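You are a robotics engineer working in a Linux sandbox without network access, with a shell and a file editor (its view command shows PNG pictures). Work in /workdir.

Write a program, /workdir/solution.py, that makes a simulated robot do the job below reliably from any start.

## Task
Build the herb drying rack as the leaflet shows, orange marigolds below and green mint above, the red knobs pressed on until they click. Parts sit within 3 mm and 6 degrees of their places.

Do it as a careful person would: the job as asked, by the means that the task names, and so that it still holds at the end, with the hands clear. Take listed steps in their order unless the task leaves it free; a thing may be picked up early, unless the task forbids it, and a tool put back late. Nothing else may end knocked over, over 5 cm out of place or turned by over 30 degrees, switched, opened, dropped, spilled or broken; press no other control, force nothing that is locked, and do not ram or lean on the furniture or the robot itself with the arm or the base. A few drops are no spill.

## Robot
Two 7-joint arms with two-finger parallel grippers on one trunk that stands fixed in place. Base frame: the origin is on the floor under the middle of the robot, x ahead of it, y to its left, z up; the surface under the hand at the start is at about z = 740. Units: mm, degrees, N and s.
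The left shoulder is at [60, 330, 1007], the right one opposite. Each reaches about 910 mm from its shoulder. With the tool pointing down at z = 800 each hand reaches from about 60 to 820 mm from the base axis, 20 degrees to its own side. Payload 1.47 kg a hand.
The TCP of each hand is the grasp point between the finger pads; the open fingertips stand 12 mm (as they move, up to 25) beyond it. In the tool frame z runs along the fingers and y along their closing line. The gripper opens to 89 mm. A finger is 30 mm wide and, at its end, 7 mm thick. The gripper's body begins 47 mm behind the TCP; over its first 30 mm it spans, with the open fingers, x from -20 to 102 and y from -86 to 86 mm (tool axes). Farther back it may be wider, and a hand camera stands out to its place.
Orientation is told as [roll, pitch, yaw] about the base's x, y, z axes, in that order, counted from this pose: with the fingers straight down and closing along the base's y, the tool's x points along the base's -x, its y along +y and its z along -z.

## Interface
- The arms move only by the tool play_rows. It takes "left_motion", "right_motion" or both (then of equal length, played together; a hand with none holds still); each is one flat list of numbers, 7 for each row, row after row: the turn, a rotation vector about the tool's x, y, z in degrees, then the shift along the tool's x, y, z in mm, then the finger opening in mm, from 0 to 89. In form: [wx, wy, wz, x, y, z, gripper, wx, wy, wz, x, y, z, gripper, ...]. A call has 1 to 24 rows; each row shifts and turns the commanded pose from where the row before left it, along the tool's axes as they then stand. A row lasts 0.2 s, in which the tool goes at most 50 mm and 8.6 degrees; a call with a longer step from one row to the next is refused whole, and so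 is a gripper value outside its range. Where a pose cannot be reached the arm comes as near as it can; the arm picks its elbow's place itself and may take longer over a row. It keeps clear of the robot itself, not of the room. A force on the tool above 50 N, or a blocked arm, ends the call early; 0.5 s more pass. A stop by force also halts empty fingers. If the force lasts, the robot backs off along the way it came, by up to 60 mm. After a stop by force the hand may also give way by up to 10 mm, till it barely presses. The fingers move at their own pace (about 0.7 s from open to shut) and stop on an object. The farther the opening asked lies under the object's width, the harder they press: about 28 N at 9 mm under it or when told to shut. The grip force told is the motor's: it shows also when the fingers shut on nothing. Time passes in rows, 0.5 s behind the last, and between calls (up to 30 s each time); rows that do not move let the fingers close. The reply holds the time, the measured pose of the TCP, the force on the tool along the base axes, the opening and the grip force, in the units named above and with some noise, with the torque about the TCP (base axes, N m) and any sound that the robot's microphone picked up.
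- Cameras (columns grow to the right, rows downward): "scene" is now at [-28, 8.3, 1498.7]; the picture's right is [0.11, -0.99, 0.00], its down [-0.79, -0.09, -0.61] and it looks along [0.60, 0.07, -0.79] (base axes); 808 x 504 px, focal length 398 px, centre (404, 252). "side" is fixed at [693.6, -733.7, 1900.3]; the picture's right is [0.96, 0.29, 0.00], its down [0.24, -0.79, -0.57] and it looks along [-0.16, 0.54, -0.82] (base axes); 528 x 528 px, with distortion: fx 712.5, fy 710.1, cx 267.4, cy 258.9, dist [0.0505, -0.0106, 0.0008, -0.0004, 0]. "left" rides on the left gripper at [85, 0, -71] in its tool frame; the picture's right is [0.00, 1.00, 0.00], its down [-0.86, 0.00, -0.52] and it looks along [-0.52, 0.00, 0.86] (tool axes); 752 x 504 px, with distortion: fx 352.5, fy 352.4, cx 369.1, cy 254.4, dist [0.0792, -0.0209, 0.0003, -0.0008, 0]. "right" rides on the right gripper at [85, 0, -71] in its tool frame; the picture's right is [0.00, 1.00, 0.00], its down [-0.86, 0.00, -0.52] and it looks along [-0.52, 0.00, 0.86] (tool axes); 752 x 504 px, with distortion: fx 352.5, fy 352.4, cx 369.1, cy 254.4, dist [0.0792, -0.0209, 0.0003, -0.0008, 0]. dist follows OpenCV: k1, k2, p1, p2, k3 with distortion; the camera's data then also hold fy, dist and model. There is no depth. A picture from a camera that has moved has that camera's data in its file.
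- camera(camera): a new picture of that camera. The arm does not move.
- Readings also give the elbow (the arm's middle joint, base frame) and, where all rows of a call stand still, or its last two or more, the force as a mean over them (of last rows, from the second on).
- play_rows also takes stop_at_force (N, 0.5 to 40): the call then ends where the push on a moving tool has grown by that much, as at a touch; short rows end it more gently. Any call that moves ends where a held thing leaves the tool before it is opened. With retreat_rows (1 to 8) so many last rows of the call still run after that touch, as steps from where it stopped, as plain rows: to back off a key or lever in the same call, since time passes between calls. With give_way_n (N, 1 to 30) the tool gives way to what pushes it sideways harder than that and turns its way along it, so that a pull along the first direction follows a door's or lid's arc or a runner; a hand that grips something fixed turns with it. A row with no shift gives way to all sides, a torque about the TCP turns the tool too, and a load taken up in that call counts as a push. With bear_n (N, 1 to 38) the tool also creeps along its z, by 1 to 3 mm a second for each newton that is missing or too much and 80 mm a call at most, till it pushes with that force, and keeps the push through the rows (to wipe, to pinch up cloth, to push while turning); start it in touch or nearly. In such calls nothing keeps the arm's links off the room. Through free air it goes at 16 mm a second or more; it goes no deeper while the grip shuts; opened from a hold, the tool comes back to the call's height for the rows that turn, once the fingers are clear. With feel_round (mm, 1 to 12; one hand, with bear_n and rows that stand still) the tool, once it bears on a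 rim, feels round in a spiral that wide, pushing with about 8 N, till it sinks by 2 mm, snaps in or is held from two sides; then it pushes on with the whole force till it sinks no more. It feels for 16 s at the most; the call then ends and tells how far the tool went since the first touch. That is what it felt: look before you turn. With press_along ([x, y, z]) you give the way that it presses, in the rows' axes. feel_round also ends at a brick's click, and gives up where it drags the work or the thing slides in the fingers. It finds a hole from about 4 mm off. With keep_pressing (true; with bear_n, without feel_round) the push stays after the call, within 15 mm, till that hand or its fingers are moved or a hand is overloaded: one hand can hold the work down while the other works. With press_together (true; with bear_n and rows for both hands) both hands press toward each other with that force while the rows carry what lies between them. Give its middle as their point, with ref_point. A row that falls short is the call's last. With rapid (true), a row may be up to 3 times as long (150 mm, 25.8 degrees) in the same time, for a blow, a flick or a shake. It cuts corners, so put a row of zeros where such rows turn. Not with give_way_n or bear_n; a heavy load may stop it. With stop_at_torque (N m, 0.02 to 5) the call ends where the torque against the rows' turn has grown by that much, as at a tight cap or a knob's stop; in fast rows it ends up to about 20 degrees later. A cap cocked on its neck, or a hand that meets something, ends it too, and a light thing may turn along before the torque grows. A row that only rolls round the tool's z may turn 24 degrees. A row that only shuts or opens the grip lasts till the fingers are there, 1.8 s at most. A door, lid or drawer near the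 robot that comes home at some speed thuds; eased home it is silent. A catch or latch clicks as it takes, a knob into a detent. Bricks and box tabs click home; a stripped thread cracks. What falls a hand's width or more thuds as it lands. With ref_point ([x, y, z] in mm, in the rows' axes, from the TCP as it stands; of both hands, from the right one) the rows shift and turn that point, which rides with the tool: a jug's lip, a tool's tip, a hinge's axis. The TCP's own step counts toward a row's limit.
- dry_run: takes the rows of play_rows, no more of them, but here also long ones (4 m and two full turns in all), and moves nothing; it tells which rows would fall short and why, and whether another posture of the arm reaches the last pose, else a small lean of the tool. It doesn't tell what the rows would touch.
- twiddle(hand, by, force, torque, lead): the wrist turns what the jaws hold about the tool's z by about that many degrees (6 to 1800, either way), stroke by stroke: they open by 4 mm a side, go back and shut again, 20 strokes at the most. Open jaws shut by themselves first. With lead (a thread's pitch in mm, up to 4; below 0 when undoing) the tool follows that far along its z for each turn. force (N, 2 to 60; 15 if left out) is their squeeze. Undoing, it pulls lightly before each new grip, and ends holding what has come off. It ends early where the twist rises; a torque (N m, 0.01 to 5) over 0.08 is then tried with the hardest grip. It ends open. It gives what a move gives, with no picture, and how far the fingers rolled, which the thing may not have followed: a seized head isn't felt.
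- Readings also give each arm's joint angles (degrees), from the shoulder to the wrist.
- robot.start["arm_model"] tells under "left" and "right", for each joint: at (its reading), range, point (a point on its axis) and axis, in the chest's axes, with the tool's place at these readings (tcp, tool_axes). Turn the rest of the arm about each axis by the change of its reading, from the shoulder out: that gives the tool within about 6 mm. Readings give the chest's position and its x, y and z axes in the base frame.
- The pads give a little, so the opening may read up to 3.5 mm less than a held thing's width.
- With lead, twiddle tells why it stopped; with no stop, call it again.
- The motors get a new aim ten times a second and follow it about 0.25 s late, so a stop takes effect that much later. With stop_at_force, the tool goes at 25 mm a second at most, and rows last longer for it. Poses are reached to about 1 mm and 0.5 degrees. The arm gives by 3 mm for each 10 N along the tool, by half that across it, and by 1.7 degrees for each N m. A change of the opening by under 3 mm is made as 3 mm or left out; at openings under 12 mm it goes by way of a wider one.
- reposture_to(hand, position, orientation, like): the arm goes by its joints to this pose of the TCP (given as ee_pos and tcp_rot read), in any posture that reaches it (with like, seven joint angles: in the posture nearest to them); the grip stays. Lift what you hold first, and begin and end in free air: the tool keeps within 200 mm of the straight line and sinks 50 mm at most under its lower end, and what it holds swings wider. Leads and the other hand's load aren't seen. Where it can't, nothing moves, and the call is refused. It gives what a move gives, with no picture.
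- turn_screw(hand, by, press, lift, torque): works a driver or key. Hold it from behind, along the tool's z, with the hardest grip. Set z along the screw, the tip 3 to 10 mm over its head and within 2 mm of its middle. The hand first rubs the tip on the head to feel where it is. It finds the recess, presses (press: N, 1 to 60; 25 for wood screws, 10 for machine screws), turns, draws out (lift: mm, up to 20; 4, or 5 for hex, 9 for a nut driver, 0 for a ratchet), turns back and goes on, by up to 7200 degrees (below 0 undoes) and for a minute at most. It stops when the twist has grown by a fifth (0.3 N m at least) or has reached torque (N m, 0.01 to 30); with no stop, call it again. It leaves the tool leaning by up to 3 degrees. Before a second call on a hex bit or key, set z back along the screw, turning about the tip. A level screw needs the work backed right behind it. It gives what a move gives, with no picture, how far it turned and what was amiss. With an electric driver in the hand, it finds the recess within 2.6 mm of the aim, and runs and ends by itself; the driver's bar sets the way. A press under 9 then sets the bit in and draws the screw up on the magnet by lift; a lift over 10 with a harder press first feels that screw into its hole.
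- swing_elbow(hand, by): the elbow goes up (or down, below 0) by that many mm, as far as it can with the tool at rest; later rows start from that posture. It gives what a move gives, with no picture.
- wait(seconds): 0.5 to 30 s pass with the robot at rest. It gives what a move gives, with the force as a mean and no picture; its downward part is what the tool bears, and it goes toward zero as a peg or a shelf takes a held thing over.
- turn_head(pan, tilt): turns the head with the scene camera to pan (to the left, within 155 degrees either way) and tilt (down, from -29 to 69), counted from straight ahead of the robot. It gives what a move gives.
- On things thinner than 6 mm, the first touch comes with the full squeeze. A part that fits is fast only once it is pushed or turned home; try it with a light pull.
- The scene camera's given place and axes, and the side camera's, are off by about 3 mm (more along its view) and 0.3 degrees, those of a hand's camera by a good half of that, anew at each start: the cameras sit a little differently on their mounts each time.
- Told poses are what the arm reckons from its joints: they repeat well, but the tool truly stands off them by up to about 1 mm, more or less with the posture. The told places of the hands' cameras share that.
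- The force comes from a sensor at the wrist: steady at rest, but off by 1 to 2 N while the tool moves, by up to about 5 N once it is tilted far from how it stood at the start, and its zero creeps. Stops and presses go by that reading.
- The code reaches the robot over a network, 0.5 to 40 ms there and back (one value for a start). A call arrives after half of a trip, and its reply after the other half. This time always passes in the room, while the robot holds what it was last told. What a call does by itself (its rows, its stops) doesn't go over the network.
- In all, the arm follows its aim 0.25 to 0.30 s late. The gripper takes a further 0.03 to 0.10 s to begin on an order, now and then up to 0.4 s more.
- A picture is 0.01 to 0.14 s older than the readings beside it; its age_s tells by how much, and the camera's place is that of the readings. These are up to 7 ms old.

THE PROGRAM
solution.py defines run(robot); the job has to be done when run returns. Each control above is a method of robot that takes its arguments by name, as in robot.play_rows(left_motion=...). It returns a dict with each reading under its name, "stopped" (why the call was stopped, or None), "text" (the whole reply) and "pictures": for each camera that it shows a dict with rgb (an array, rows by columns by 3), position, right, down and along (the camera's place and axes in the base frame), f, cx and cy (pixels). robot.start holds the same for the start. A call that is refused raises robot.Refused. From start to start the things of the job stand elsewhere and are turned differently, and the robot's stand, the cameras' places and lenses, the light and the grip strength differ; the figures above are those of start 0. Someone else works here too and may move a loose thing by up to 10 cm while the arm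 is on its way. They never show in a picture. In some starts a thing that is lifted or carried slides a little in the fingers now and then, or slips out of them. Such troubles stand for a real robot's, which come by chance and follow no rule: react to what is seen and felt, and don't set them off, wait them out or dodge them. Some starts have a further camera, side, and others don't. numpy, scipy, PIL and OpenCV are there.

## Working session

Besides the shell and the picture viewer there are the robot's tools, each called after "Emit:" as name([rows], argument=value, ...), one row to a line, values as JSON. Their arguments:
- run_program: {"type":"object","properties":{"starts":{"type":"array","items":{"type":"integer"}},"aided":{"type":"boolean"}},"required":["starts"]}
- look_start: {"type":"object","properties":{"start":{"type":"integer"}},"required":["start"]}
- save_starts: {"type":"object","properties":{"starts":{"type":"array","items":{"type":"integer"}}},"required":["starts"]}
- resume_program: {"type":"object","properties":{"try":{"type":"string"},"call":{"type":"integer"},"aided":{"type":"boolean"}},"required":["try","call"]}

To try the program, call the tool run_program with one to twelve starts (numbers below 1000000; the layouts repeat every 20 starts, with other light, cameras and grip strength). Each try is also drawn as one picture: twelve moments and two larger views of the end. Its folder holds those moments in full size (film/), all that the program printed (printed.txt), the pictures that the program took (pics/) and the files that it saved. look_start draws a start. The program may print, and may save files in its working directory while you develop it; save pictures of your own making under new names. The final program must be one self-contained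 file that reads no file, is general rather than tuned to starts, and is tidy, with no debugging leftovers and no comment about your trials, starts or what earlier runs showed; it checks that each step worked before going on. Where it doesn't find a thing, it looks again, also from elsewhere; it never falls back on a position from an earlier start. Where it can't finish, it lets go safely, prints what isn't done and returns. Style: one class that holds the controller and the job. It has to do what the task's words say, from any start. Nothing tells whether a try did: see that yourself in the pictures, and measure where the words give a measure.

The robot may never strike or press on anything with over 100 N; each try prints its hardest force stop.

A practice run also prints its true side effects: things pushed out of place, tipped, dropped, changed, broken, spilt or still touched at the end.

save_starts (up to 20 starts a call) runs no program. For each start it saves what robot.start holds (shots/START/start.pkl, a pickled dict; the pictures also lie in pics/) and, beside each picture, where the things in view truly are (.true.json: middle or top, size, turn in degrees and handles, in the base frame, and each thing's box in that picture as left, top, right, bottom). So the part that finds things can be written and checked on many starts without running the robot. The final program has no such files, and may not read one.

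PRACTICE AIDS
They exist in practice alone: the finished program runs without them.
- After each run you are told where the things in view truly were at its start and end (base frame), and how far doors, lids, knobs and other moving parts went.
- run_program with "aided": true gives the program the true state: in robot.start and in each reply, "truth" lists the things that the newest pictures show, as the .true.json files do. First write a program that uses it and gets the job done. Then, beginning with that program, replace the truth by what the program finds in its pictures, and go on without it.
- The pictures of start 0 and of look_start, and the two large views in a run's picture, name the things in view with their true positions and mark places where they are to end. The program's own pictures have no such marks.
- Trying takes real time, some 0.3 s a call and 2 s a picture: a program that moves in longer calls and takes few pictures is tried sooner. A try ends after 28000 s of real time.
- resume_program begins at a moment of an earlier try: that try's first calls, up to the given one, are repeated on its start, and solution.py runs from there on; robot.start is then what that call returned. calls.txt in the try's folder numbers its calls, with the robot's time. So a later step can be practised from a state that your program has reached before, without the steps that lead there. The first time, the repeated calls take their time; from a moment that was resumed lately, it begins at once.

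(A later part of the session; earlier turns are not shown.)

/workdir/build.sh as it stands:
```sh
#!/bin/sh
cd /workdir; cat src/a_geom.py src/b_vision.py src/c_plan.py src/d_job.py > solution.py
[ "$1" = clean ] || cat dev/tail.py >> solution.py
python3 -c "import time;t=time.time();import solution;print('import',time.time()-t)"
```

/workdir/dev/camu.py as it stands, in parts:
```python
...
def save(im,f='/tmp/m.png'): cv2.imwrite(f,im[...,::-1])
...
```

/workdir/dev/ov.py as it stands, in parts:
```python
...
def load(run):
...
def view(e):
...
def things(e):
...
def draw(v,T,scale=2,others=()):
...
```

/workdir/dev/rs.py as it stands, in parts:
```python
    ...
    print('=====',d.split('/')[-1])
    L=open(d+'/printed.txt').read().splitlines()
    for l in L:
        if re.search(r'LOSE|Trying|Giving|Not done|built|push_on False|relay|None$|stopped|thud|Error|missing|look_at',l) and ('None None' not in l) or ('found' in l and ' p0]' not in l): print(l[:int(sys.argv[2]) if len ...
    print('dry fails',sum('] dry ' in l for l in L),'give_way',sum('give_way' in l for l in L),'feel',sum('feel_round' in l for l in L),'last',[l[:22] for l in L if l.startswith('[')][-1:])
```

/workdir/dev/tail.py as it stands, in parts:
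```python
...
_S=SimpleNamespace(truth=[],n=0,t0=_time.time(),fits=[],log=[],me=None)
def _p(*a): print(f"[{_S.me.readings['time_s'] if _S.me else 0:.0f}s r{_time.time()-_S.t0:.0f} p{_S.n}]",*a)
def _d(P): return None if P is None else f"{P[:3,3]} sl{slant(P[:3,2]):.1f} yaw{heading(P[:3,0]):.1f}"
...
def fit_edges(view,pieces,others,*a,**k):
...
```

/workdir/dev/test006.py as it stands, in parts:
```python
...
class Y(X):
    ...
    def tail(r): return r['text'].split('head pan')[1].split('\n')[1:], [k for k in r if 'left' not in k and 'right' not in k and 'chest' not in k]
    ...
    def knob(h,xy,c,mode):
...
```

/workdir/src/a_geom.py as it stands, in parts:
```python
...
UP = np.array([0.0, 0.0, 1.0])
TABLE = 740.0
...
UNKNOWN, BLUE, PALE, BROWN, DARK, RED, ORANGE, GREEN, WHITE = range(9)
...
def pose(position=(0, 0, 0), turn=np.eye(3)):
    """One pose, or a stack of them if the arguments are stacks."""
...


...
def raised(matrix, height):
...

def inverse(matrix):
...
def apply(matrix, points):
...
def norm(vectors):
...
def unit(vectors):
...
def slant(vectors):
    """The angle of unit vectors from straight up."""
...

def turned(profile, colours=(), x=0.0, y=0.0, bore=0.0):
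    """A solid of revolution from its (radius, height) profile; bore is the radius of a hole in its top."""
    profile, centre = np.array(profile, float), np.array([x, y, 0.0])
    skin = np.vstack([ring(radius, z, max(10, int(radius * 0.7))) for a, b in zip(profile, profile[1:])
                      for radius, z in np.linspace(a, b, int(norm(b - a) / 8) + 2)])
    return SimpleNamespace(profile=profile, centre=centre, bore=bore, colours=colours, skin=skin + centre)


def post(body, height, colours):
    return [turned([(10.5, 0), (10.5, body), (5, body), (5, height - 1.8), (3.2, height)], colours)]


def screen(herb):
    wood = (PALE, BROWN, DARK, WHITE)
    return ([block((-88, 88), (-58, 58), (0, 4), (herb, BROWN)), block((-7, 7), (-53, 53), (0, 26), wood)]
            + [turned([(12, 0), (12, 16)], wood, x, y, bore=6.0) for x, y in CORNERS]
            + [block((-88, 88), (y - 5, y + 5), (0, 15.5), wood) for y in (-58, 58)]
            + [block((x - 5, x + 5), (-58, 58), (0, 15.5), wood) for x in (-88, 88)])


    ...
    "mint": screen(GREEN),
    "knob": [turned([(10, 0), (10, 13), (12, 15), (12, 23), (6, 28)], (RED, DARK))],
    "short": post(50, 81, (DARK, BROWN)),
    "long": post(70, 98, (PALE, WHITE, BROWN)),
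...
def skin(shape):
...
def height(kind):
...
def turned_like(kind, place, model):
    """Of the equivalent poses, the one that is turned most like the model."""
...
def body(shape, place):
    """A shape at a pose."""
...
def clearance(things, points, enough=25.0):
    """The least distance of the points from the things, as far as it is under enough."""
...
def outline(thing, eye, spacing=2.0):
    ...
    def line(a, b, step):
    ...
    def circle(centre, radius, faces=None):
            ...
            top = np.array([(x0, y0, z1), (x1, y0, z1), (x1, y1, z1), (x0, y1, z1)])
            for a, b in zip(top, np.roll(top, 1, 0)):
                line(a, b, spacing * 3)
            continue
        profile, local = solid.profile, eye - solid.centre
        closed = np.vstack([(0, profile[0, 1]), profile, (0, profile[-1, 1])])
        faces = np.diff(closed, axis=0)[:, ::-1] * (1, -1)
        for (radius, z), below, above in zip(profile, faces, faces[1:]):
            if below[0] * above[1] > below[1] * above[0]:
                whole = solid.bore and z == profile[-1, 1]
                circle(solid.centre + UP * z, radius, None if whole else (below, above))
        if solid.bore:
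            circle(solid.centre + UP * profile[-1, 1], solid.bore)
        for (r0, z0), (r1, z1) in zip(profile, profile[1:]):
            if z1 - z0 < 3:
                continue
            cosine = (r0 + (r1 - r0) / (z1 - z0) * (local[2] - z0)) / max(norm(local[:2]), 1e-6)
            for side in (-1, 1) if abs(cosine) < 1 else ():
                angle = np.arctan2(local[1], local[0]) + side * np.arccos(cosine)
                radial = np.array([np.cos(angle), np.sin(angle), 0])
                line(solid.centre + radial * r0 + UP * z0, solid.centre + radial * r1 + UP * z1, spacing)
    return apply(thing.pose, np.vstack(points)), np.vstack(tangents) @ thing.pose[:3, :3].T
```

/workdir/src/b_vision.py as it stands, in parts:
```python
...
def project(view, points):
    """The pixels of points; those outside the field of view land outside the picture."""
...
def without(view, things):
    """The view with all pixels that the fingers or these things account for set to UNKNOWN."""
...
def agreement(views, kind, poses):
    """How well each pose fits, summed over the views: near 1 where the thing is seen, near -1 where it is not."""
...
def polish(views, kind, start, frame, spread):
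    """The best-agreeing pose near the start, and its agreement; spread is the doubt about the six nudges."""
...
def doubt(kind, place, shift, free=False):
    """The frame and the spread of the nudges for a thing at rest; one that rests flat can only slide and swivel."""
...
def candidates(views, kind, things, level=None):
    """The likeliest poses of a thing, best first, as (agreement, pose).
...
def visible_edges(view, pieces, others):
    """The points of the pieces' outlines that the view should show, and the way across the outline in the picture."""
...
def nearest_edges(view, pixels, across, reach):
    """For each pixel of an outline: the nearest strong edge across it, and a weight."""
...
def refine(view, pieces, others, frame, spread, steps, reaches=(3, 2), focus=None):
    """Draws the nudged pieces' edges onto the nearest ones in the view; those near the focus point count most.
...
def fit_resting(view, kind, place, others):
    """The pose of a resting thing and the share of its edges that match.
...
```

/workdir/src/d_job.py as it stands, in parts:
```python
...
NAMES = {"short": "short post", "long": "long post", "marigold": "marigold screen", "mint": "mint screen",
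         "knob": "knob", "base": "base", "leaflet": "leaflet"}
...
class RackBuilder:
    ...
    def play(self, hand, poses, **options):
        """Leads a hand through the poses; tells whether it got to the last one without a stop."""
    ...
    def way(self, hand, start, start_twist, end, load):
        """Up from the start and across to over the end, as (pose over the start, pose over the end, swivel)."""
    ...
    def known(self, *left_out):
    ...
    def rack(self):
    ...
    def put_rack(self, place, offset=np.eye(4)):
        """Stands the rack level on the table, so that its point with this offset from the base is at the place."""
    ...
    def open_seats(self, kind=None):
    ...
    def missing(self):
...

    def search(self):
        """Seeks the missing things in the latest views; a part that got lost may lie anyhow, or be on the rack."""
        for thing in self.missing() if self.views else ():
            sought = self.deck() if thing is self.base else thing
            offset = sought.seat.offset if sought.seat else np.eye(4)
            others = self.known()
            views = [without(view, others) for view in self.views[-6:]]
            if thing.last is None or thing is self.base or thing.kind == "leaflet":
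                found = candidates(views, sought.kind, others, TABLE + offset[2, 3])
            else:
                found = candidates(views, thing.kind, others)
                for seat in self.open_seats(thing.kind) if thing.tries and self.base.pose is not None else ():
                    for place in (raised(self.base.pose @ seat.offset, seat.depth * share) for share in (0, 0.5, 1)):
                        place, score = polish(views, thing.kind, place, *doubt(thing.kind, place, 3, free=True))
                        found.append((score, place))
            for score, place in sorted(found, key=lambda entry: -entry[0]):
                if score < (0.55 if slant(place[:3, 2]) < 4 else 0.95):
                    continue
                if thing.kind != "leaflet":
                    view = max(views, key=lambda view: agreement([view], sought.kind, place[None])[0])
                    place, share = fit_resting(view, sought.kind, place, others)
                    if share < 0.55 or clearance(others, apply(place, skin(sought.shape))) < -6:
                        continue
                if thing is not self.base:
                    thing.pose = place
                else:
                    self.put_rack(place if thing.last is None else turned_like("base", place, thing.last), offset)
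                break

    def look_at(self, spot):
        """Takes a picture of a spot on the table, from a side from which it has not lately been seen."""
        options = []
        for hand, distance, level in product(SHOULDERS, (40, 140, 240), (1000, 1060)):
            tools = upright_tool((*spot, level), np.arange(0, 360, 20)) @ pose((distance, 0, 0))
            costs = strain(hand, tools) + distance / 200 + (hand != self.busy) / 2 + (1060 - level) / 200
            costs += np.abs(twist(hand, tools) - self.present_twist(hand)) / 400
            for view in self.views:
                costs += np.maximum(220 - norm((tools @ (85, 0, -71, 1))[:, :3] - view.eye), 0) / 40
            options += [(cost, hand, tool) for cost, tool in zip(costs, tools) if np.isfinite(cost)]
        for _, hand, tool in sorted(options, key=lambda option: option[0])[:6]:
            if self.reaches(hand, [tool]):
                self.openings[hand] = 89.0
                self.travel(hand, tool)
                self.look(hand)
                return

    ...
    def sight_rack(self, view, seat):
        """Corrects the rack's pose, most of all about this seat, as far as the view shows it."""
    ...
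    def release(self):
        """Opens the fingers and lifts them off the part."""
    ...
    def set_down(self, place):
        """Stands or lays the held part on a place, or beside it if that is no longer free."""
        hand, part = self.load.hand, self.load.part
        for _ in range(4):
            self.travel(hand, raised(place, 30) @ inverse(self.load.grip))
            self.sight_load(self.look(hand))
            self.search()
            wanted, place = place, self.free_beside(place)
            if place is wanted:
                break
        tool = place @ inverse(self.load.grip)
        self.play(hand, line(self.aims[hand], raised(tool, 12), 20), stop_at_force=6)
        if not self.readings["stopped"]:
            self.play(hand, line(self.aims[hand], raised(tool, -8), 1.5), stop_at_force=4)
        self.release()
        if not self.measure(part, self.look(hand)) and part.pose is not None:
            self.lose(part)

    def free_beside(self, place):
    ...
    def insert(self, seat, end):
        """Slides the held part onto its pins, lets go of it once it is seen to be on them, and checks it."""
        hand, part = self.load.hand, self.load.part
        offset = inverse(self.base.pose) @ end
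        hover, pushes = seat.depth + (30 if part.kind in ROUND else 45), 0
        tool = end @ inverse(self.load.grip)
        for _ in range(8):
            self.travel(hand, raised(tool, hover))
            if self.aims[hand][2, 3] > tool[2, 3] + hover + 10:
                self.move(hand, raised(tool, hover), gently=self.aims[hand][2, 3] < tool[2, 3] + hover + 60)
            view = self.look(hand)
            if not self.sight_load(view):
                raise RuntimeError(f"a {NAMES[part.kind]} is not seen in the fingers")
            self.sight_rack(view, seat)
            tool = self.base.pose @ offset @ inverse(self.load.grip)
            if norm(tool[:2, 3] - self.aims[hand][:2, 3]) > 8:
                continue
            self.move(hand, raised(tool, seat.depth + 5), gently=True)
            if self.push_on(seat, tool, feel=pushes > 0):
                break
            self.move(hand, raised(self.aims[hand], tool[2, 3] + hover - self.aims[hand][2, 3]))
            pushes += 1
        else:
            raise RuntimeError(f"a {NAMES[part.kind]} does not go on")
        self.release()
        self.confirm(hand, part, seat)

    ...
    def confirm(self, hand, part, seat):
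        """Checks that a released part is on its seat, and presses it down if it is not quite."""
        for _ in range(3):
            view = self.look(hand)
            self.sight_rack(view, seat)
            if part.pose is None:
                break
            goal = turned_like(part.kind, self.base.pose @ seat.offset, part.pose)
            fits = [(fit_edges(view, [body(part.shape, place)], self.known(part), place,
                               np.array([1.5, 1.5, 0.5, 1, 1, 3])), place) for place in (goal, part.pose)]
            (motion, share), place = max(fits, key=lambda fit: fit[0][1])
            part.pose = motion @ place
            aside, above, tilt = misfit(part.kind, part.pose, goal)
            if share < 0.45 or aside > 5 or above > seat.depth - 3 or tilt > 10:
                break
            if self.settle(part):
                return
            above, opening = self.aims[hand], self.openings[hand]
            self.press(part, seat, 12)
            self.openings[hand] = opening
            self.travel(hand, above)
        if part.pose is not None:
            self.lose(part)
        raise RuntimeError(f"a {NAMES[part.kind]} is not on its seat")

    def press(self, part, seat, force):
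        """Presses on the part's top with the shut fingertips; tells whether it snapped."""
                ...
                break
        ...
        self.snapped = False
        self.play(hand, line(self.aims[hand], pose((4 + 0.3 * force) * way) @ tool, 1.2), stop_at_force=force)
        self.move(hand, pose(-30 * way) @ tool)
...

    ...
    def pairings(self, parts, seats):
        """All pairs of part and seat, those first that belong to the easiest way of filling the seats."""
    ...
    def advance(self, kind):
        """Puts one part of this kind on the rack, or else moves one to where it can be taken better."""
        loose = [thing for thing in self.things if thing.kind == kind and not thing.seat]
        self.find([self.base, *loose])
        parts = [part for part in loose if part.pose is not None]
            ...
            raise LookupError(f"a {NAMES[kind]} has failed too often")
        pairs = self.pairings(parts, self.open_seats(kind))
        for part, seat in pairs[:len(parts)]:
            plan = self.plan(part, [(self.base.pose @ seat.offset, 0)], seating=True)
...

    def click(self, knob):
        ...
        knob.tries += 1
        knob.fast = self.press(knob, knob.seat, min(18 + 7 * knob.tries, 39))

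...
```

```bash
cd /workdir && python3 dev/rs.py 012 150 | grep -v "stopped in row" | head -70; grep -n "" runs/012_start1/printed.txt | sed -n '/\[4[0-6][0-9]s/p' | cut -c1-170
```

```text
===== 012_start0
[274s r536 p50] LOSE mint [ 594.8 -169.   894.3] sl0.2 yaw-77.0
Trying again: a mint screen slipped out of the fingers.
[274s r537 p50] missing ['mint'] []
[283s r551 p51] look_at [ 594.8 -169. ] right [ 564.  -142.9 1059.8]
[283s r552 p51] found mint [ 594.6 -170.4  740. ] sl0.0 yaw103.0 ERR[-0.4 -0.4  0. ] tt0 dyaw0.0
The rack is built.
dry fails 3 give_way 1 feel 0 last ['[513s r1111 p88] PRESS']
===== 012_start1
[0s r14 p0] missing ['knob', 'short', 'long'] [0.85, 0.96, 0.97, 0.76, 0.82, 0.97, 0.95, 0.98, 0.96, 0.99, 0.91, 0.93]
[18s r31 p0] missing ['knob', 'short', 'long'] []
[23s r39 p1] look_at (330, 420) left [ 336.9  459.4 1060.3]
[23s r39 p1] found knob [283.6  67.7 740. ] sl0.0 yaw-0.0 ERR[-2.4  2.7 -0. ] tt0
[23s r39 p1] found short [334.4  68.8 740. ] sl0.0 yaw-0.0 ERR[-2.6  0.8  0.5] tt0
[23s r39 p1] found long [ 366.1 -250.5  740. ] sl0.0 yaw0.0 ERR[-0.9  4.5  0. ] tt0
[422s r883 p74] LOSE knob [617.8 198.7 916.1] sl14.4 yaw166.5
Trying again: a knob is not on its seat.
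[423s r885 p74] missing ['knob'] []
[426s r890 p75] look_at [617.8 198.7] left [ 610.9  159.3 1059.9]
[426s r890 p75] found knob [654.8 292.9 740. ] sl0.0 yaw-0.0 ERR[160.8 -36.1   0. ] tt0
[433s r902 p76] LOSE knob [654.8 292.9 740. ] sl0.0 yaw-0.0
[433s r903 p76] missing ['knob'] []
[450s r943 p80] missing ['knob'] []
[465s r967 p81] missing ['knob'] []
[467s r971 p82] look_at [654.8 292.9] left [ 634.4  258.2 1060. ]
[467s r973 p82] found knob [622.1 197.7 914. ] sl0.0 yaw16.4 ERR[ 1.1  0.7 -2. ] tt0
The rack is built.
dry fails 0 give_way 3 feel 0 last ['[542s r1155 p92] PRESS']
===== 012_start2
[0s r12 p0] missing ['short', 'short'] [0.93, 0.97, 0.97, 0.89, 0.93, 0.81, 1.0, 0.97, 0.92, 0.97, 0.95, 0.96, 0.97]
[14s r24 p0] missing ['short', 'short'] []
[19s r31 p1] look_at (330, 420) left [ 336.8  459.4 1060.3]
[19s r32 p1] found short [341.5 293.1 740. ] sl0.0 yaw0.0 ERR[0.5 0.1 0.5] tt0
[19s r32 p1] found short [272.1  51.4 740. ] sl0.0 yaw0.0 ERR[-0.9 -0.6  0.5] tt0
The rack is built.
dry fails 0 give_way 2 feel 0 last ['[488s r1093 p84] PRESS']
===== 012_start3
[0s r12 p0] missing ['knob', 'knob', 'short', 'short', 'short', 'long', 'long'] [0.87, 0.99, 0.97, 0.79, 1.0, 0.99, 0.97, 0.96]
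[19s r30 p0] missing ['knob', 'knob', 'short', 'short', 'short', 'long', 'long'] []
[22s r36 p1] look_at (330, 420) left [ 259.6  298.8 1060. ]
[22s r38 p1] found knob [278.1 202.5 740. ] sl0.0 yaw-0.0 ERR[ 0.1 -1.5  0. ] tt0
[22s r38 p1] found short [344.3 217.  740. ] sl0.0 yaw0.0 ERR[ 0.3 -1.   0.5] tt0
[22s r38 p1] found short [277.7 405.3 740. ] sl0.0 yaw-0.0 ERR[ 0.7 -0.6  0.5] tt0
[22s r38 p1] found long [358.6 492.5 740. ] sl0.0 yaw-0.0 ERR[ 0.6 -0.5  0. ] tt0
[22s r38 p1] missing ['knob', 'short', 'long'] [0.93, 0.92, 0.93, 0.93]
[28s r46 p2] look_at (330, -270) right [ 299.6 -244.7 1060.1]
[28s r49 p2] found short [ 316.4 -100.   740. ] sl0.0 yaw0.0 ERR[-1.6  1.   0.5] tt0
[28s r49 p2] found long [ 296.6 -168.2  740. ] sl0.0 yaw-0.0 ERR[-1.4  0.8  0. ] tt0
[28s r49 p2] missing ['knob'] [0.89, 0.99]
[32s r55 p3] look_at (330, 80) right [ 198.3   32.  1060.2]
[32s r55 p3] found knob [338.5   6.6 740. ] sl0.0 yaw-0.0 ERR[-1.5 -0.4  0. ] tt0
[223s r410 p36] LOSE long [381.  -64.8 866. ] sl0.1 yaw13.4
Trying again: a long post slipped out of the fingers.
[224s r412 p36] missing ['long'] []
[225s r416 p37] look_at [381.  -64.8] left [ 343.4  -78.5 1060. ]
[225s r416 p37] missing ['long'] []
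[230s r425 p38] look_at [381.  -64.8] left [ 418.5  -78.5 1060. ]
[230s r427 p38] found long [ 401.2 -133.7  751. ] sl90.0 yaw-12.6 ERR[ 0.1 -1.3  0. ] tt90
[280s r539 p48] PLAN long [ 401.2 -133.7  751. ] seat None
[280s r545 p48] PLAN long [ 401.2 -133.7  751. ] relay left cost 7.1 to [ 460. -120.  740.] twist 78>70 lean 30>60 w21
The rack is built.
dry fails 0 give_way 2 feel 0 last ['[566s r1210 p94] PRESS']
===== 012_start5
[0s r14 p0] missing ['knob', 'knob', 'knob', 'short', 'short', 'long', 'long'] [0.93, 0.98, 0.97, 0.95, 0.95, 0.73, 0.99, 0.98]
[16s r29 p0] missing ['knob', 'knob', 'knob', 'short', 'short', 'long', 'long'] []
[21s r36 p1] look_at (330, 420) left [ 349.9  454.4 1059.9]
[21s r38 p1] found knob [332.2 262.5 740. ] sl0.0 yaw0.0 ERR[ 0.2 -1.5  0. ] tt0
[21s r38 p1] found knob [407.1 361.5 740. ] sl0.0 yaw0.0 ERR[ 1.1 -1.5  0. ] tt0
[21s r38 p1] found knob [288.3  94.7 740. ] sl0.0 yaw-0.0 ERR[ 0.3 -3.3  0. ] tt0
[21s r38 p1] found short [325.7 362.4 740. ] sl0.0 yaw-0.0 ERR[ 0.7 -1.6  0.5] tt0
160:[400s r821 p70]   measure knob True [0.91] [360.3 425.3 740. ] sl0.0 yaw-165.0 ERR[-2.7  0.3 -0. ] tt0
161:[402s r825 p71]   measure knob True [0.92] [360.1 425.2 740. ] sl0.0 yaw-165.0 ERR[-2.9  0.2 -0. ] tt0
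162:[409s r838 p72]   load True [0.93, 0.91] grip [-0.7 -1.  35.9] axis[ 1.2 -0.2] ERR[-3.3  1.6 -2.8] tt1
163:[409s r840 p72]   rack [0.79] [621.1 198.3 914. ] sl0.0 yaw16.4 ERR[0.1 0.8 0. ] tt0 dyaw-0.6
164:[412s r856 p72]   play left {'bear_n': 7} [621.7, 196.3, 959.1] F [-0.1, 0.2, 6.9] w 23.5 None None
165:[415s r869 p72]   play left {'bear_n': 10, 'give_way_n': 2} [622.6, 196.3, 956.1] F [0.9, -0.2, 7.7] w 23.5 None None
166:[418s r871 p73]   load True [0.71, 0.85] grip [-6.4 -0.9 35.5] axis[14.7 -0.2] ERR[-4.2  1.8 -3.9] tt14
167:[418s r871 p73]   push_on True left 6.2 xy [ 1.8 -1. ]
168:[422s r883 p74]   rack [0.86] [620.8 198.7 914. ] sl0.0 yaw16.4 ERR[-0.2  1.2  0. ] tt0 dyaw-0.6
169:[422s r883 p74] LOSE knob [617.8 198.7 916.1] sl14.4 yaw166.5
171:[423s r885 p74] missing ['knob'] []
172:[426s r890 p75] look_at [617.8 198.7] left [ 610.9  159.3 1059.9]
173:[426s r890 p75] found knob [654.8 292.9 740. ] sl0.0 yaw-0.0 ERR[160.8 -36.1   0. ] tt0
174:[426s r898 p75] PLAN knob [494.2 329.1 740. ] seat left cost 0.7 to [620.8 198.7 914. ] twist 90>90 lean 0>0 w24
175:[433s r902 p76]   measure knob False [0.0] [654.8 292.9 740. ] sl0.0 yaw-0.0 ERR[160.8 -36.1   0. ] tt0
176:[433s r902 p76] LOSE knob [654.8 292.9 740. ] sl0.0 yaw-0.0
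177:[433s r903 p76]   measure knob True [0.68] [493.8 329.6 740. ] sl0.0 yaw90.0 ERR[-0.2  0.6  0. ] tt0
178:[433s r903 p76] missing ['knob'] []
179:[438s r910 p77]   measure knob True [0.92] [493.9 331.2 740. ] sl0.0 yaw90.0 ERR[-0.1  2.2  0. ] tt0
180:[440s r914 p78]   measure knob True [0.95] [494.  331.1 740. ] sl0.0 yaw90.0 ERR[ 0.   2.1 -0. ] tt0
181:[445s r926 p79]   load True [0.84, 0.87] grip [-0.9 -0.3 34.4] axis[0.2 0. ] ERR[ 0.9  2.3 -2.8] tt0
182:[445s r928 p79]   rack [0.76] [621.7 197.2 914. ] sl0.0 yaw16.4 ERR[ 0.8 -0.3  0. ] tt0 dyaw-0.6
183:[445s r935 p79]   play left {'stop_at_force': 8} [622.7, 198.0, 979.5] F [0.1, -0.5, 0.0] w 23.5 stopped in row 1 (left hand): the force on the tool changed by as muc
185:[450s r943 p80]   load True [0.9, 0.91] grip [-3.  -0.4 35.4] axis[2.8 0.1] ERR[ 0.3  3.9 -3.2] tt3
186:[450s r943 p80] missing ['knob'] []
187:[458s r960 p80]   play left {'stop_at_force': 4} [493.0, 330.7, 771.9] F [0.0, -0.1, 0.5] w 23.5 stopped in row 14 (left hand): the force on the tool changed by as mu
188:[463s r964 p81]   measure knob True [0.98] [493.4 331.4 736.4] sl0.4 yaw90.1 ERR[ 0.5  3.4 -3.6] tt0
189:[465s r967 p81] missing ['knob'] []
190:[467s r971 p82] look_at [654.8 292.9] left [ 634.4  258.2 1060. ]
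191:[467s r973 p82] found knob [622.1 197.7 914. ] sl0.0 yaw16.4 ERR[ 1.1  0.7 -2. ] tt0
```

```bash
cd /workdir && cat > dev/t_bias.py <<'E'
import sys,time; sys.path[:0]=['/workdir','/workdir/dev']
from ov import *
import glob
np.set_printoptions(precision=2,suppress=True,linewidth=200)
NAME={'short':'short post','long':'long post','knob':'post knob','marigold':'marigold screen','mint':'mint screen'}
def samples(pat,kind):
    out=[]
    for d in sorted(glob.glob('/workdir/runs/'+pat)):
        L=load(d.split('/')[-1])
        for n,e in L.items():
            for t in things(e):
                if t.kind==kind and not t.seat and norm(t.pose[:2,3]-e['tool'][:2,3])<40 and slant(t.pose[:3,2])<4:
                    c=apply(t.pose,UP*height(kind)/2); tr=[q for q in e['truth'] if q['name']==NAME[kind] and norm(q['centre']-c)<8 and q['tilt']<3]
                    if tr: out.append((d[-9:],n,e,t,tr[0]))
    return out
if __name__=='__main__':
  for kind in sys.argv[2:]:
    R={}
    for d,n,e,t,tr in samples(sys.argv[1],kind):
        v=view(e); others=[o for o in things(e) if norm(o.pose[:3,3]-t.pose[:3,3])>1e-6]
        if t.held:
            frame=e['tool']@pose(UP*13); m,sh=fit_edges(v,[body(t.shape,t.pose)],[],frame,np.array([.4,3,.4,2,2,2])); P=m@t.pose; key='held'
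        else:
            P,sh=fit_resting(v,kind,t.pose,others); key='near' if e['tool'][2,3]-t.pose[2,3]<height(kind)+12 else 'far'
        err=apply(P,UP*height(kind)/2)-tr['centre']; x=unit(e['tool'][:3,0]*(1,1,0))
        R.setdefault(key,[]).append([err@x,err@np.cross(x,UP),err[2],np.degrees(P[:3,2]@x),sh])
    for k,r in R.items(): print(kind,k,len(r),'mean',np.mean(r,0),'sd',np.std(r,0))
E
python3 dev/t_bias.py '012_start*' knob short long mint marigold; python3 - <<'E'
import sys; sys.path[:0]=['/workdir','/workdir/dev']
from t_bias import *
S_=samples('012_start[13]','knob'); ims=[]
for d,n,e,t,tr in S_[1::3][:8]:
    v=view(e); P=pose(np.array(tr['centre'])-UP*14); im=draw(v,[body(t.shape,P)],4); c=(project(v,np.array(tr['centre']))*4).astype(int)
    ims.append(np.pad(im,((200,200),(200,200),(0,0)))[c[1]:c[1]+400,c[0]:c[0]+400])
Image.fromarray(np.vstack([np.hstack(ims[:4]),np.hstack(ims[4:8])])).save('/tmp/m.png')
E
```

```text
knob far 98 mean [-1.24 -0.13 -0.77 -0.01  0.9 ] sd [1.19 0.88 1.18 0.34 0.06]
knob near 33 mean [-2.07  0.03 -0.11  0.01  0.91] sd [0.9  0.9  0.61 0.04 0.06]
knob held 64 mean [-1.94 -0.07 -1.81  0.5   0.89] sd [0.96 0.87 0.98 1.11 0.04]
short far 66 mean [-1.02 -0.24  0.37  0.19  0.92] sd [0.77 0.6  0.36 0.61 0.05]
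short near 33 mean [-1.06 -0.09  0.5   0.    0.92] sd [0.64 0.5  0.   0.   0.05]
short held 61 mean [-1.24  0.07 -0.47  0.09  0.92] sd [0.75 0.59 0.65 0.48 0.06]
long far 72 mean [-0.18 -0.23  0.28  0.05  0.95] sd [1.01 0.58 0.46 0.44 0.03]
long near 33 mean [-0.81 -0.13  0.01 -0.    0.98] sd [0.87 0.6  0.07 0.01 0.02]
long held 65 mean [-0.37  0.    0.48  0.06  0.94] sd [0.92 0.62 0.65 0.71 0.04]
mint far 28 mean [0.13 0.6  0.11 0.03 0.91] sd [0.7  0.88 0.38 0.19 0.06]
mint near 10 mean [0.11 0.76 0.   0.   0.83] sd [0.81 0.84 0.   0.01 0.07]
mint held 16 mean [-0.07  0.35  0.25  0.14  0.79] sd [0.46 0.88 0.67 0.35 0.03]
marigold far 25 mean [-0.14 -0.06  0.25  0.02  0.91] sd [0.93 0.55 0.45 0.07 0.04]
marigold near 8 mean [-0.11 -0.    0.02  0.02  0.78] sd [0.96 0.53 0.07 0.04 0.02]
marigold held 16 mean [-0.19  0.28  0.65  0.05  0.77] sd [0.95 0.6  0.57 0.17 0.04]
```

View /tmp/m.png

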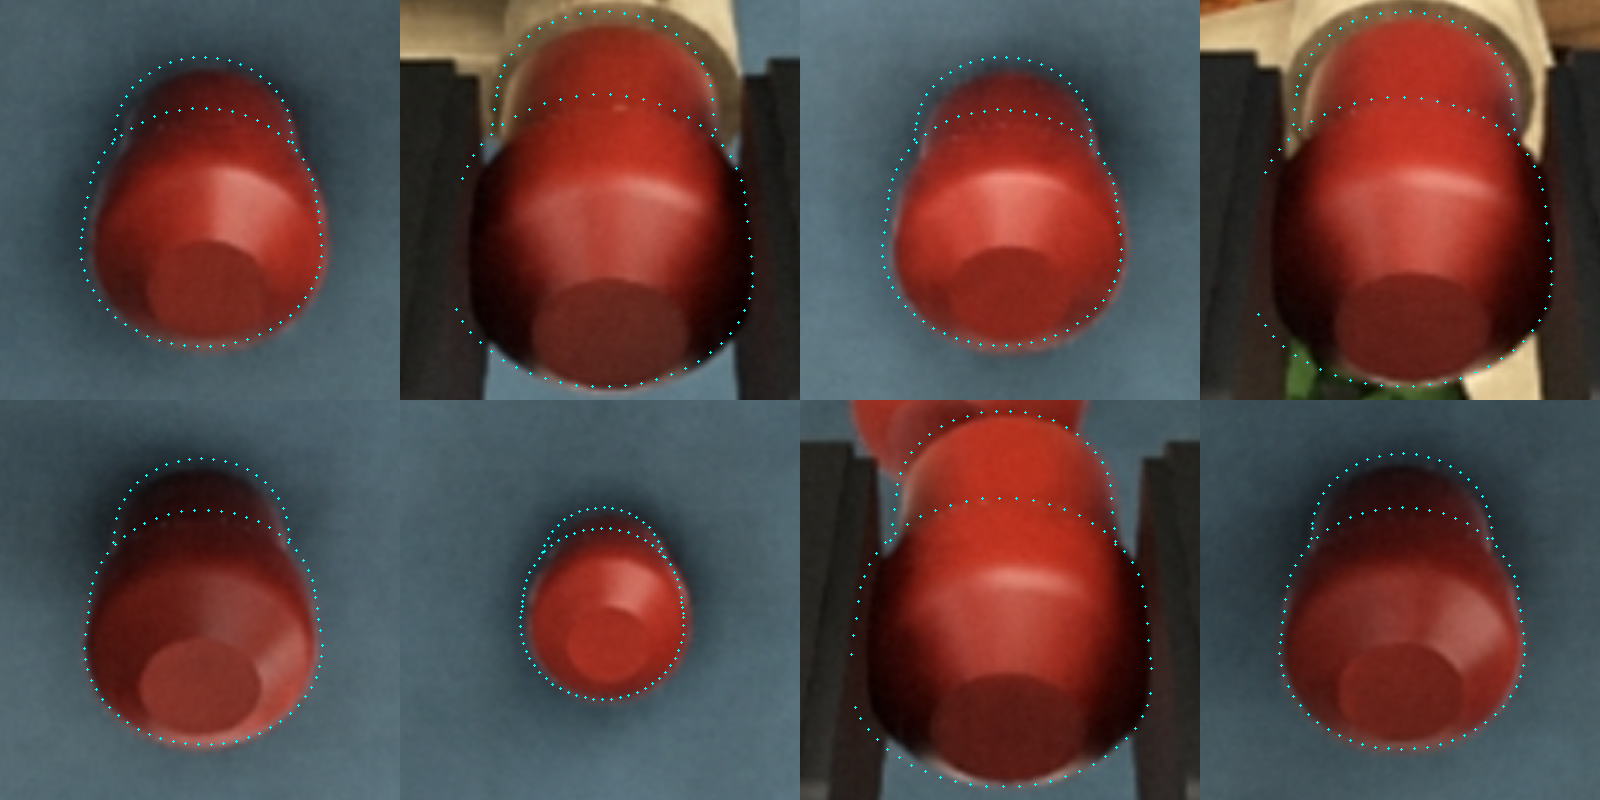

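```bash
cd /workdir && python3 - <<'E'
p='src/a_geom.py'; s=open(p).read()
def rep(a,b):
    global s
    assert a in s,a
    s=s.replace(a,b)
rep('''def turned(profile, colours=(), x=0.0, y=0.0, bore=0.0):
    """A solid of revolution from its (radius, height) profile; bore is the radius of a hole in its top."""''','''def turned(profile, colours=(), x=0.0, y=0.0, rims=()):
    """A solid of revolution from its (radius, height) profile; rims are the radii of circles that show on its top."""''')
rep("centre=centre, bore=bore,","centre=centre, rims=rims,")
rep("wood, x, y, bore=6.0)","wood, x, y, rims=(12, 6))")
rep('''            if below[0] * above[1] > below[1] * above[0]:
                whole = solid.bore and z == profile[-1, 1]
                circle(solid.centre + UP * z, radius, None if whole else (below, above))
        if solid.bore:
            circle(solid.centre + UP * profile[-1, 1], solid.bore)
''','''            if below[0] * above[1] > below[1] * above[0] and not (solid.rims and z == profile[-1, 1]):
                circle(solid.centre + UP * z, radius, (below, above))
        for radius in solid.rims:
            circle(solid.centre + UP * profile[-1, 1], radius)
''')
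rep("(6, 28)], (RED, DARK))]","(6, 28)], (RED, DARK), rims=(6,))]")
open(p,'w').write(s)
E
./build.sh clean; cat > /tmp/t2.py <<'E'
import sys; sys.path[:0]=['/workdir','/workdir/dev']
from t_bias import *
from scipy.optimize import least_squares
kind=sys.argv[1]
D=[]
for d,n,e,t,tr in samples('012_start*',kind):
    if e['tool'][2,3]-t.pose[2,3]<height(kind)+45:
        D.append((view(e),pose(np.array(tr['centre'])-UP*(height(kind)/2-0.5*(kind=='short'))),t.held,unit(e['tool'][:3,0]*(1,1,0))))
D=D[::2]; print(len(D))
def shape(p):
    if kind=='knob': return [turned([(p[0],0),(p[0],p[1]),(p[2],p[3]),(p[2],p[4]),(p[5],28)],rims=(p[5],))]
    H={'short':81,'long':98}[kind]
    return [turned([(p[0],p[3]),(p[0],p[1]),(5,p[1]),(5,p[2]-1.8),(3.2,p[2])])]
def ev(p):
    sh=shape(p); R=[]
    for v,P,held,x in D:
        m,s=refine(v,[body(sh,P)],[],P@pose(UP*height(kind)/2),np.array([1.,1,.01,1,1,1]),np.zeros(6),(6,3,2))
        Q=m@P; pts,ac=visible_edges(v,[body(sh,Q)],[]); px=project(v,pts); ed,w=nearest_edges(v,px,ac,2)
        res=np.mean(np.where(w>0,np.minimum(norm(ed-px),1.5),1.5)); err=apply(Q,UP*height(kind)/2)-apply(P,UP*height(kind)/2)
        R.append([res,s,err@x,err[2],np.degrees(Q[:3,2]@x)])
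    R=np.array(R); return R.mean(0),R.std(0)
p=np.array({'knob':[9.2,13,12,15,23,6],'short':[10.5,50,81,0],'long':[10.5,70,98,0]}[kind],float)
cost=lambda m:m[0]+0.02*(m[2]**2+m[3]**2+.3*m[4]**2)
m,sd=ev(p); best=cost(m); print(p,m,sd,best,flush=True)
for step in (0.8,0.4,0.2):
    for i in range(len(p)):
        for sg in(1,-1):
            moved=False
            while True:
                q=p.copy(); q[i]+=sg*step*(.5 if i in((0,2,5) if kind=='knob' else (0,)) else 1); m2,sd2=ev(q)
                if cost(m2)<best-1e-3: p,best,m,sd,moved=q,cost(m2),m2,sd2,True
                else: break
            if moved: break
    print(p,m,sd,best,flush=True)
E
(python3 /tmp/t2.py knob > /tmp/k.txt 2>&1 & (python3 /tmp/t2.py short; python3 /tmp/t2.py long) > /tmp/s.txt 2>&1; wait); cat /tmp/k.txt /tmp/s.txt
```

```text
import 0.7196104526519775
66
[ 9.2 13.  12.  15.  23.   6. ] [ 0.58  0.84 -0.55 -0.4  -1.2 ] [0.1  0.09 0.67 0.53 0.55] 0.5942681461147634
[ 9.2 13.  11.6 15.  23.   6. ] [ 0.48  0.89  0.    0.28 -0.81] [0.1  0.08 0.67 0.48 0.42] 0.4825418668794367
[ 9.2 13.  11.6 14.6 23.   6. ] [ 0.47  0.9  -0.15  0.15 -0.92] [0.11 0.08 0.66 0.48 0.44] 0.47530489729213404
[ 9.3 13.  11.6 14.6 22.8  6. ] [ 0.46  0.9  -0.16  0.24 -0.68] [0.11 0.08 0.64 0.49 0.39] 0.4683354382518332
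48
[10.5 50.  81.   0. ] [ 0.38  0.9  -0.9  -0.47  0.28] [0.14 0.1  0.52 0.59 0.31] 0.4003308275606391
[10.5 50.  81.   0.8] [ 0.38  0.9  -0.71 -0.42 -0.17] [0.14 0.1  0.51 0.6  0.34] 0.38919686613172555
[10.3 50.  80.6  0.8] [ 0.35  0.92 -0.3   0.09 -0.4 ] [0.13 0.09 0.56 0.69 0.33] 0.3503302196135301
[10.3 49.8 80.6  0.4] [ 0.34  0.92 -0.39  0.17 -0.22] [0.14 0.09 0.56 0.71 0.33] 0.3401085657919863
59
[10.5 70.  98.   0. ] [ 0.34  0.93 -0.44  0.35 -0.01] [0.12 0.07 0.68 0.51 0.5 ] 0.3450520600857995
[10.5 70.  98.   1.6] [ 0.29  0.94 -0.31  0.3  -0.37] [0.12 0.07 0.71 0.52 0.37] 0.2968281287369429
[10.5 70.  98.   1.6] [ 0.29  0.94 -0.31  0.3  -0.37] [0.12 0.07 0.71 0.52 0.37] 0.2968281287369429
[10.5 70.  98.   1.8] [ 0.29  0.94 -0.3   0.29 -0.42] [0.12 0.07 0.71 0.52 0.38] 0.29557225256665515
```

```bash
cd /workdir && python3 - <<'E'
p='src/a_geom.py'; s=open(p).read()
def rep(a,b):
    global s
    assert a in s,a
    s=s.replace(a,b)
def between(a,b,new):
    global s
    i=s.index(a); j=s.index(b,i); s=s[:i]+new+s[j:]
rep('''def post(body, height, colours):
    return [turned([(10.5, 0), (10.5, body), (5, body), (5, height - 1.8), (3.2, height)], colours)]''','''def post(shoulder, top, colours):
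    return [turned([(9.6, 0), (10.4, 0.8), (10.4, shoulder), (5, shoulder), (5, top - 1.8), (3.2, top)], colours)]''')
rep("[(10, 0), (10, 13), (12, 15), (12, 23), (6, 28)]","[(9.3, 0), (9.3, 13), (11.6, 14.6), (11.6, 22.8), (6, 28)]")
rep("post(50, 81,","post(49.8, 80.7,")
open(p,'w').write(s)

p='src/d_job.py'; s=open(p).read()
rep("pose((4 + 0.3 * force) * way) @ tool, 1.2), stop_at_force=force)","pose(min(0.9 * force, 25) * way) @ tool, 1.4), stop_at_force=force)")
rep("min(18 + 7 * knob.tries, 39)","min(17 + 6 * knob.tries, 39)")
# resting things stand exactly on what is under them
rep('''        if not self.readings["stopped"]:
            self.play(hand, line(self.aims[hand], raised(tool, -8), 1.5), stop_at_force=4)
        self.release()
''','''        if not self.readings["stopped"]:
            self.play(hand, line(self.aims[hand], raised(tool, -8), 1.5), stop_at_force=4)
        self.release()
        if part.pose[2, 3] < place[2, 3] + 4:
            part.pose = place
''')
between('''    def search(self):''','''    def look_at(self''','''    def guesses(self, thing, views):
        """Poses in which the views' colours may show a missing thing, as (agreement, pose); of a rack, its deck.

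        A part that got lost may lie anyhow, or be on a seat or on its pins."""
        if thing is self.base:
            deck = self.deck()
            return candidates(views, deck.kind, self.known(), TABLE + (deck.seat.offset[2, 3] if deck.seat else 0))
        if thing.last is None or thing.kind == "leaflet":
            return candidates(views, thing.kind, self.known(), TABLE)
        found = candidates(views, thing.kind, self.known())
        for seat in self.open_seats(thing.kind) if self.base.pose is not None else ():
            for share, free in product((0, 0.5, 1), (False, True)):
                place = raised(self.base.pose @ seat.offset, seat.depth * share)
                place, score = polish(views, thing.kind, place, *doubt(thing.kind, place, 1.5 + 1.5 * free, free))
                found.append((score * (0.72 if free else 1 - 0.1 * share), place))
        return found

    def search(self):
        """Seeks the missing things in the latest views: of the guesses by colour, the one whose edges match best."""
        for thing in self.missing() if self.views else ():
            sought, others = self.deck() if thing is self.base else thing, self.known()
            views, found = [without(view, others) for view in self.views[-6:]], []
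            for score, place in sorted(self.guesses(thing, views), key=lambda guess: -guess[0])[:6]:
                if score < (0.55 if slant(place[:3, 2]) < 4 else 0.7):
                    continue
                share = 1.0
                if thing.kind != "leaflet":
                    view = max(views, key=lambda view: agreement([view], sought.kind, place[None])[0])
                    place, share = fit_resting(view, sought.kind, place, others)
                if share > 0.62 and clearance(others, apply(place, skin(sought.shape))) > -6:
                    found.append((min(score, 1.5) / 2 + share, place))
                if share > 0.85 and found:
                    break
            if found:
                place = max(found, key=lambda entry: entry[0])[1]
                if thing is not self.base:
                    thing.pose = place
                else:
                    place = place if thing.last is None else turned_like("base", place, thing.last)
                    self.put_rack(place, sought.seat.offset if sought.seat else np.eye(4))

''')
rep('''            (motion, share), place = max(fits, key=lambda fit: fit[0][1])
            part.pose = motion @ place
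            aside''','''            (motion, share), place = fits[fits[1][0][1] > fits[0][0][1] + 0.08]
            part.pose = motion @ place
            aside''')
rep('''            self.sight_rack(view, seat)
            tool = self.base.pose @ offset @ inverse(self.load.grip)
''','''            self.sight_rack(view, seat)
            self.search()
            loose = self.known(part, *self.rack())
            if clearance(loose, apply(self.base.pose @ offset, skin(part.shape))) < 1:
                raise RuntimeError(f"something is in the way of a {NAMES[part.kind]}")
            tool = self.base.pose @ offset @ inverse(self.load.grip)
''')
rep('''        pairs = self.pairings(parts, self.open_seats(kind))
''','''        parts = [part for part in parts if part.pose[2, 3] > TABLE + 15 and part.tries < 6] or parts
        pairs = self.pairings(parts, self.open_seats(kind))
''')
rep('''        """Puts one part of this kind on the rack, or else moves one to where it can be taken better."""''','''        """Puts one part of this kind on the rack, or else moves one to where it can be taken better.

        Parts that have fallen onto the rack come first, as they would be in the way."""''')
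open(p,'w').write(s)

p='dev/tail.py'; s=open(p).read()
rep('''def _p(*a): print(f"[{_S.me.readings['time_s'] if _S.me else 0:.0f}s r{_time.time()-_S.t0:.0f} p{_S.n}]",*a)''','''import builtins as _b
_F=open('log.txt','w') if __name__!='solution' or True else None
def print(*a): _b.print(*a); _b.print(*a,file=_F,flush=True)
def _p(*a): _b.print(f"[{_S.me.readings['time_s'] if _S.me else 0:.0f}s r{_time.time()-_S.t0:.0f} p{_S.n}]",*a,file=_F,flush=True)''')
open(p,'w').write(s)
p='dev/rs.py'; s=open(p).read()
rep("open(d+'/printed.txt')","open((glob.glob(d+'/log.txt')+[d+'/printed.txt'])[0])")
rep("if re.search(r'LOSE|Trying|Giving|Not done|built|push_on False|relay|None$|stopped|thud|Error|missing|look_at',l) and ('None None' not in l) or ('found' in l and ' p0]' not in l):","started=started or 'PLAN' in l\n        if started and (re.search(r'LOSE|Trying|Stopping|While|Not done|built|push_on False|relay|seat None|thud|Error|look_at|found|PRESS.*False|stop_at_force.: 8.*stopped',l)):")
rep("    for l in L:","    started=False\n    for l in L:")
open(p,'w').write(s)
E
./build.sh; python3 dev/t_bias.py '012_start*' knob short long; cat dev/t_det.py; rm -f log.txt
```

```text
import 0.6613976955413818
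knob far 98 mean [-0.22 -0.13 -0.77 -0.01  0.91] sd [0.97 0.88 1.18 0.34 0.04]
knob near 33 mean [-0.31  0.03 -0.11  0.01  0.92] sd [0.82 0.9  0.61 0.04 0.03]
knob held 64 mean [-0.16 -0.01  0.05 -1.01  0.89] sd [0.74 0.83 0.71 0.67 0.04]
short far 66 mean [-0.69 -0.25  0.22  0.19  0.92] sd [0.79 0.6  0.36 0.61 0.05]
short near 33 mean [-0.15 -0.09  0.35  0.    0.92] sd [0.64 0.5  0.   0.   0.04]
short held 61 mean [-0.9   0.07 -0.23 -0.69  0.92] sd [0.74 0.59 0.66 0.48 0.06]
long far 72 mean [ 0.18 -0.23  0.28  0.05  0.95] sd [1.01 0.58 0.46 0.44 0.03]
long near 33 mean [-0.21 -0.12  0.01 -0.    0.97] sd [0.87 0.61 0.07 0.01 0.02]
long held 65 mean [-0.14  0.    0.55 -0.21  0.93] sd [0.93 0.62 0.65 0.6  0.04]
import sys,time; sys.path[:0]=['dev']
exec(open('src/a_geom.py').read()+open('src/b_vision.py').read())
import camu, pickle, json, glob
R0=np.diag([-1.,1,-1])
def tool(r,h): return pose(r[h+'_ee_pos'],Rotation.from_euler('xyz',r[h+'_tcp_rot'],degrees=True).as_matrix()@R0)
KIND={'drying rack base':'base','marigold screen':'marigold','mint screen':'mint','short post':'short','long post':'long','post knob':'knob','leaflet':'leaflet'}
PAL=np.array([(0,0,0),(60,90,160),(255,255,150),(170,110,50),(150,0,200),(255,0,0),(255,150,0),(0,200,0),(255,255,255)],np.uint8)
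if __name__=='__main__':
  ims=[]
  for i in map(int,sys.argv[1:]):
    s=pickle.load(open(f'shots/{i}/start.pkl','rb')); t0=time.time()
    views=[make_view(s['pictures'][h],tool(s,h),89) for h in('left','right')]
    ims.append(camu.hcat([PAL[v.colours] for v in views]))
    T={}
    for f in glob.glob(f'shots/{i}/pics/*.true.json'):
        for t in json.load(open(f))['things']:
            if t['name'] in KIND: T[(KIND[t['name']],*t['centre'][:2])]=t
    things=[]; out=[]
    for kind in SHAPES:
        for n in range(4 if kind in ROUND else 1):
            c=candidates([without(v,things) for v in views],kind,things,TABLE)
            if not c or c[0][0]<.55: out.append(f'{kind} MISSING({c[0][0] if c else 0:.2f})'); break
            sc,P=c[0]
            if kind!='leaflet':
                v=max(views,key=lambda v:agreement([without(v,things)],kind,P[None])[0])
                D,share=fit_edges(v,[body(SHAPES[kind],P)],things,*doubt(kind,P,5)); P=D@P; out.append(f'({share:.2f})')
            things.append(body(SHAPES[kind],P))
            if kind=='leaflet': P=P@pose((96,0,0))
            tt=[t for k,t in T.items() if k[0]==kind]
            if not tt: out.append(f'{kind} {sc:.2f} {P[:2,3].round()} {heading(P[:3,0]):.0f}'); continue
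            t=min(tt,key=lambda t:norm(np.array(t['centre'][:2])-P[:2,3]))
            out.append(f"{kind} {sc:.2f} e{norm(np.array(t['centre'][:2])-P[:2,3]):.0f}"+(f'@{P[:2,3].round()}' if norm(np.array(t['centre'][:2])-P[:2,3])>10 else '')+(f" y{wrap(heading(P[:3,0])-t['yaw']-90*(kind=='leaflet'),180):.0f}" if kind not in ROUND else '')+(f' SLANT{slant(P[:3,2]):.0f}' if slant(P[:3,2])>4 else ''))
    print(i,f'{time.time()-t0:.0f}s',' '.join(o for o in out if not ('e' in o.split()[-1][:1] and len(o.split()[-1])==2) and not (o[0]=='(' and float(o[1:-1])>.6)))
  camu.save(camu.vcat(ims[:3]))
```

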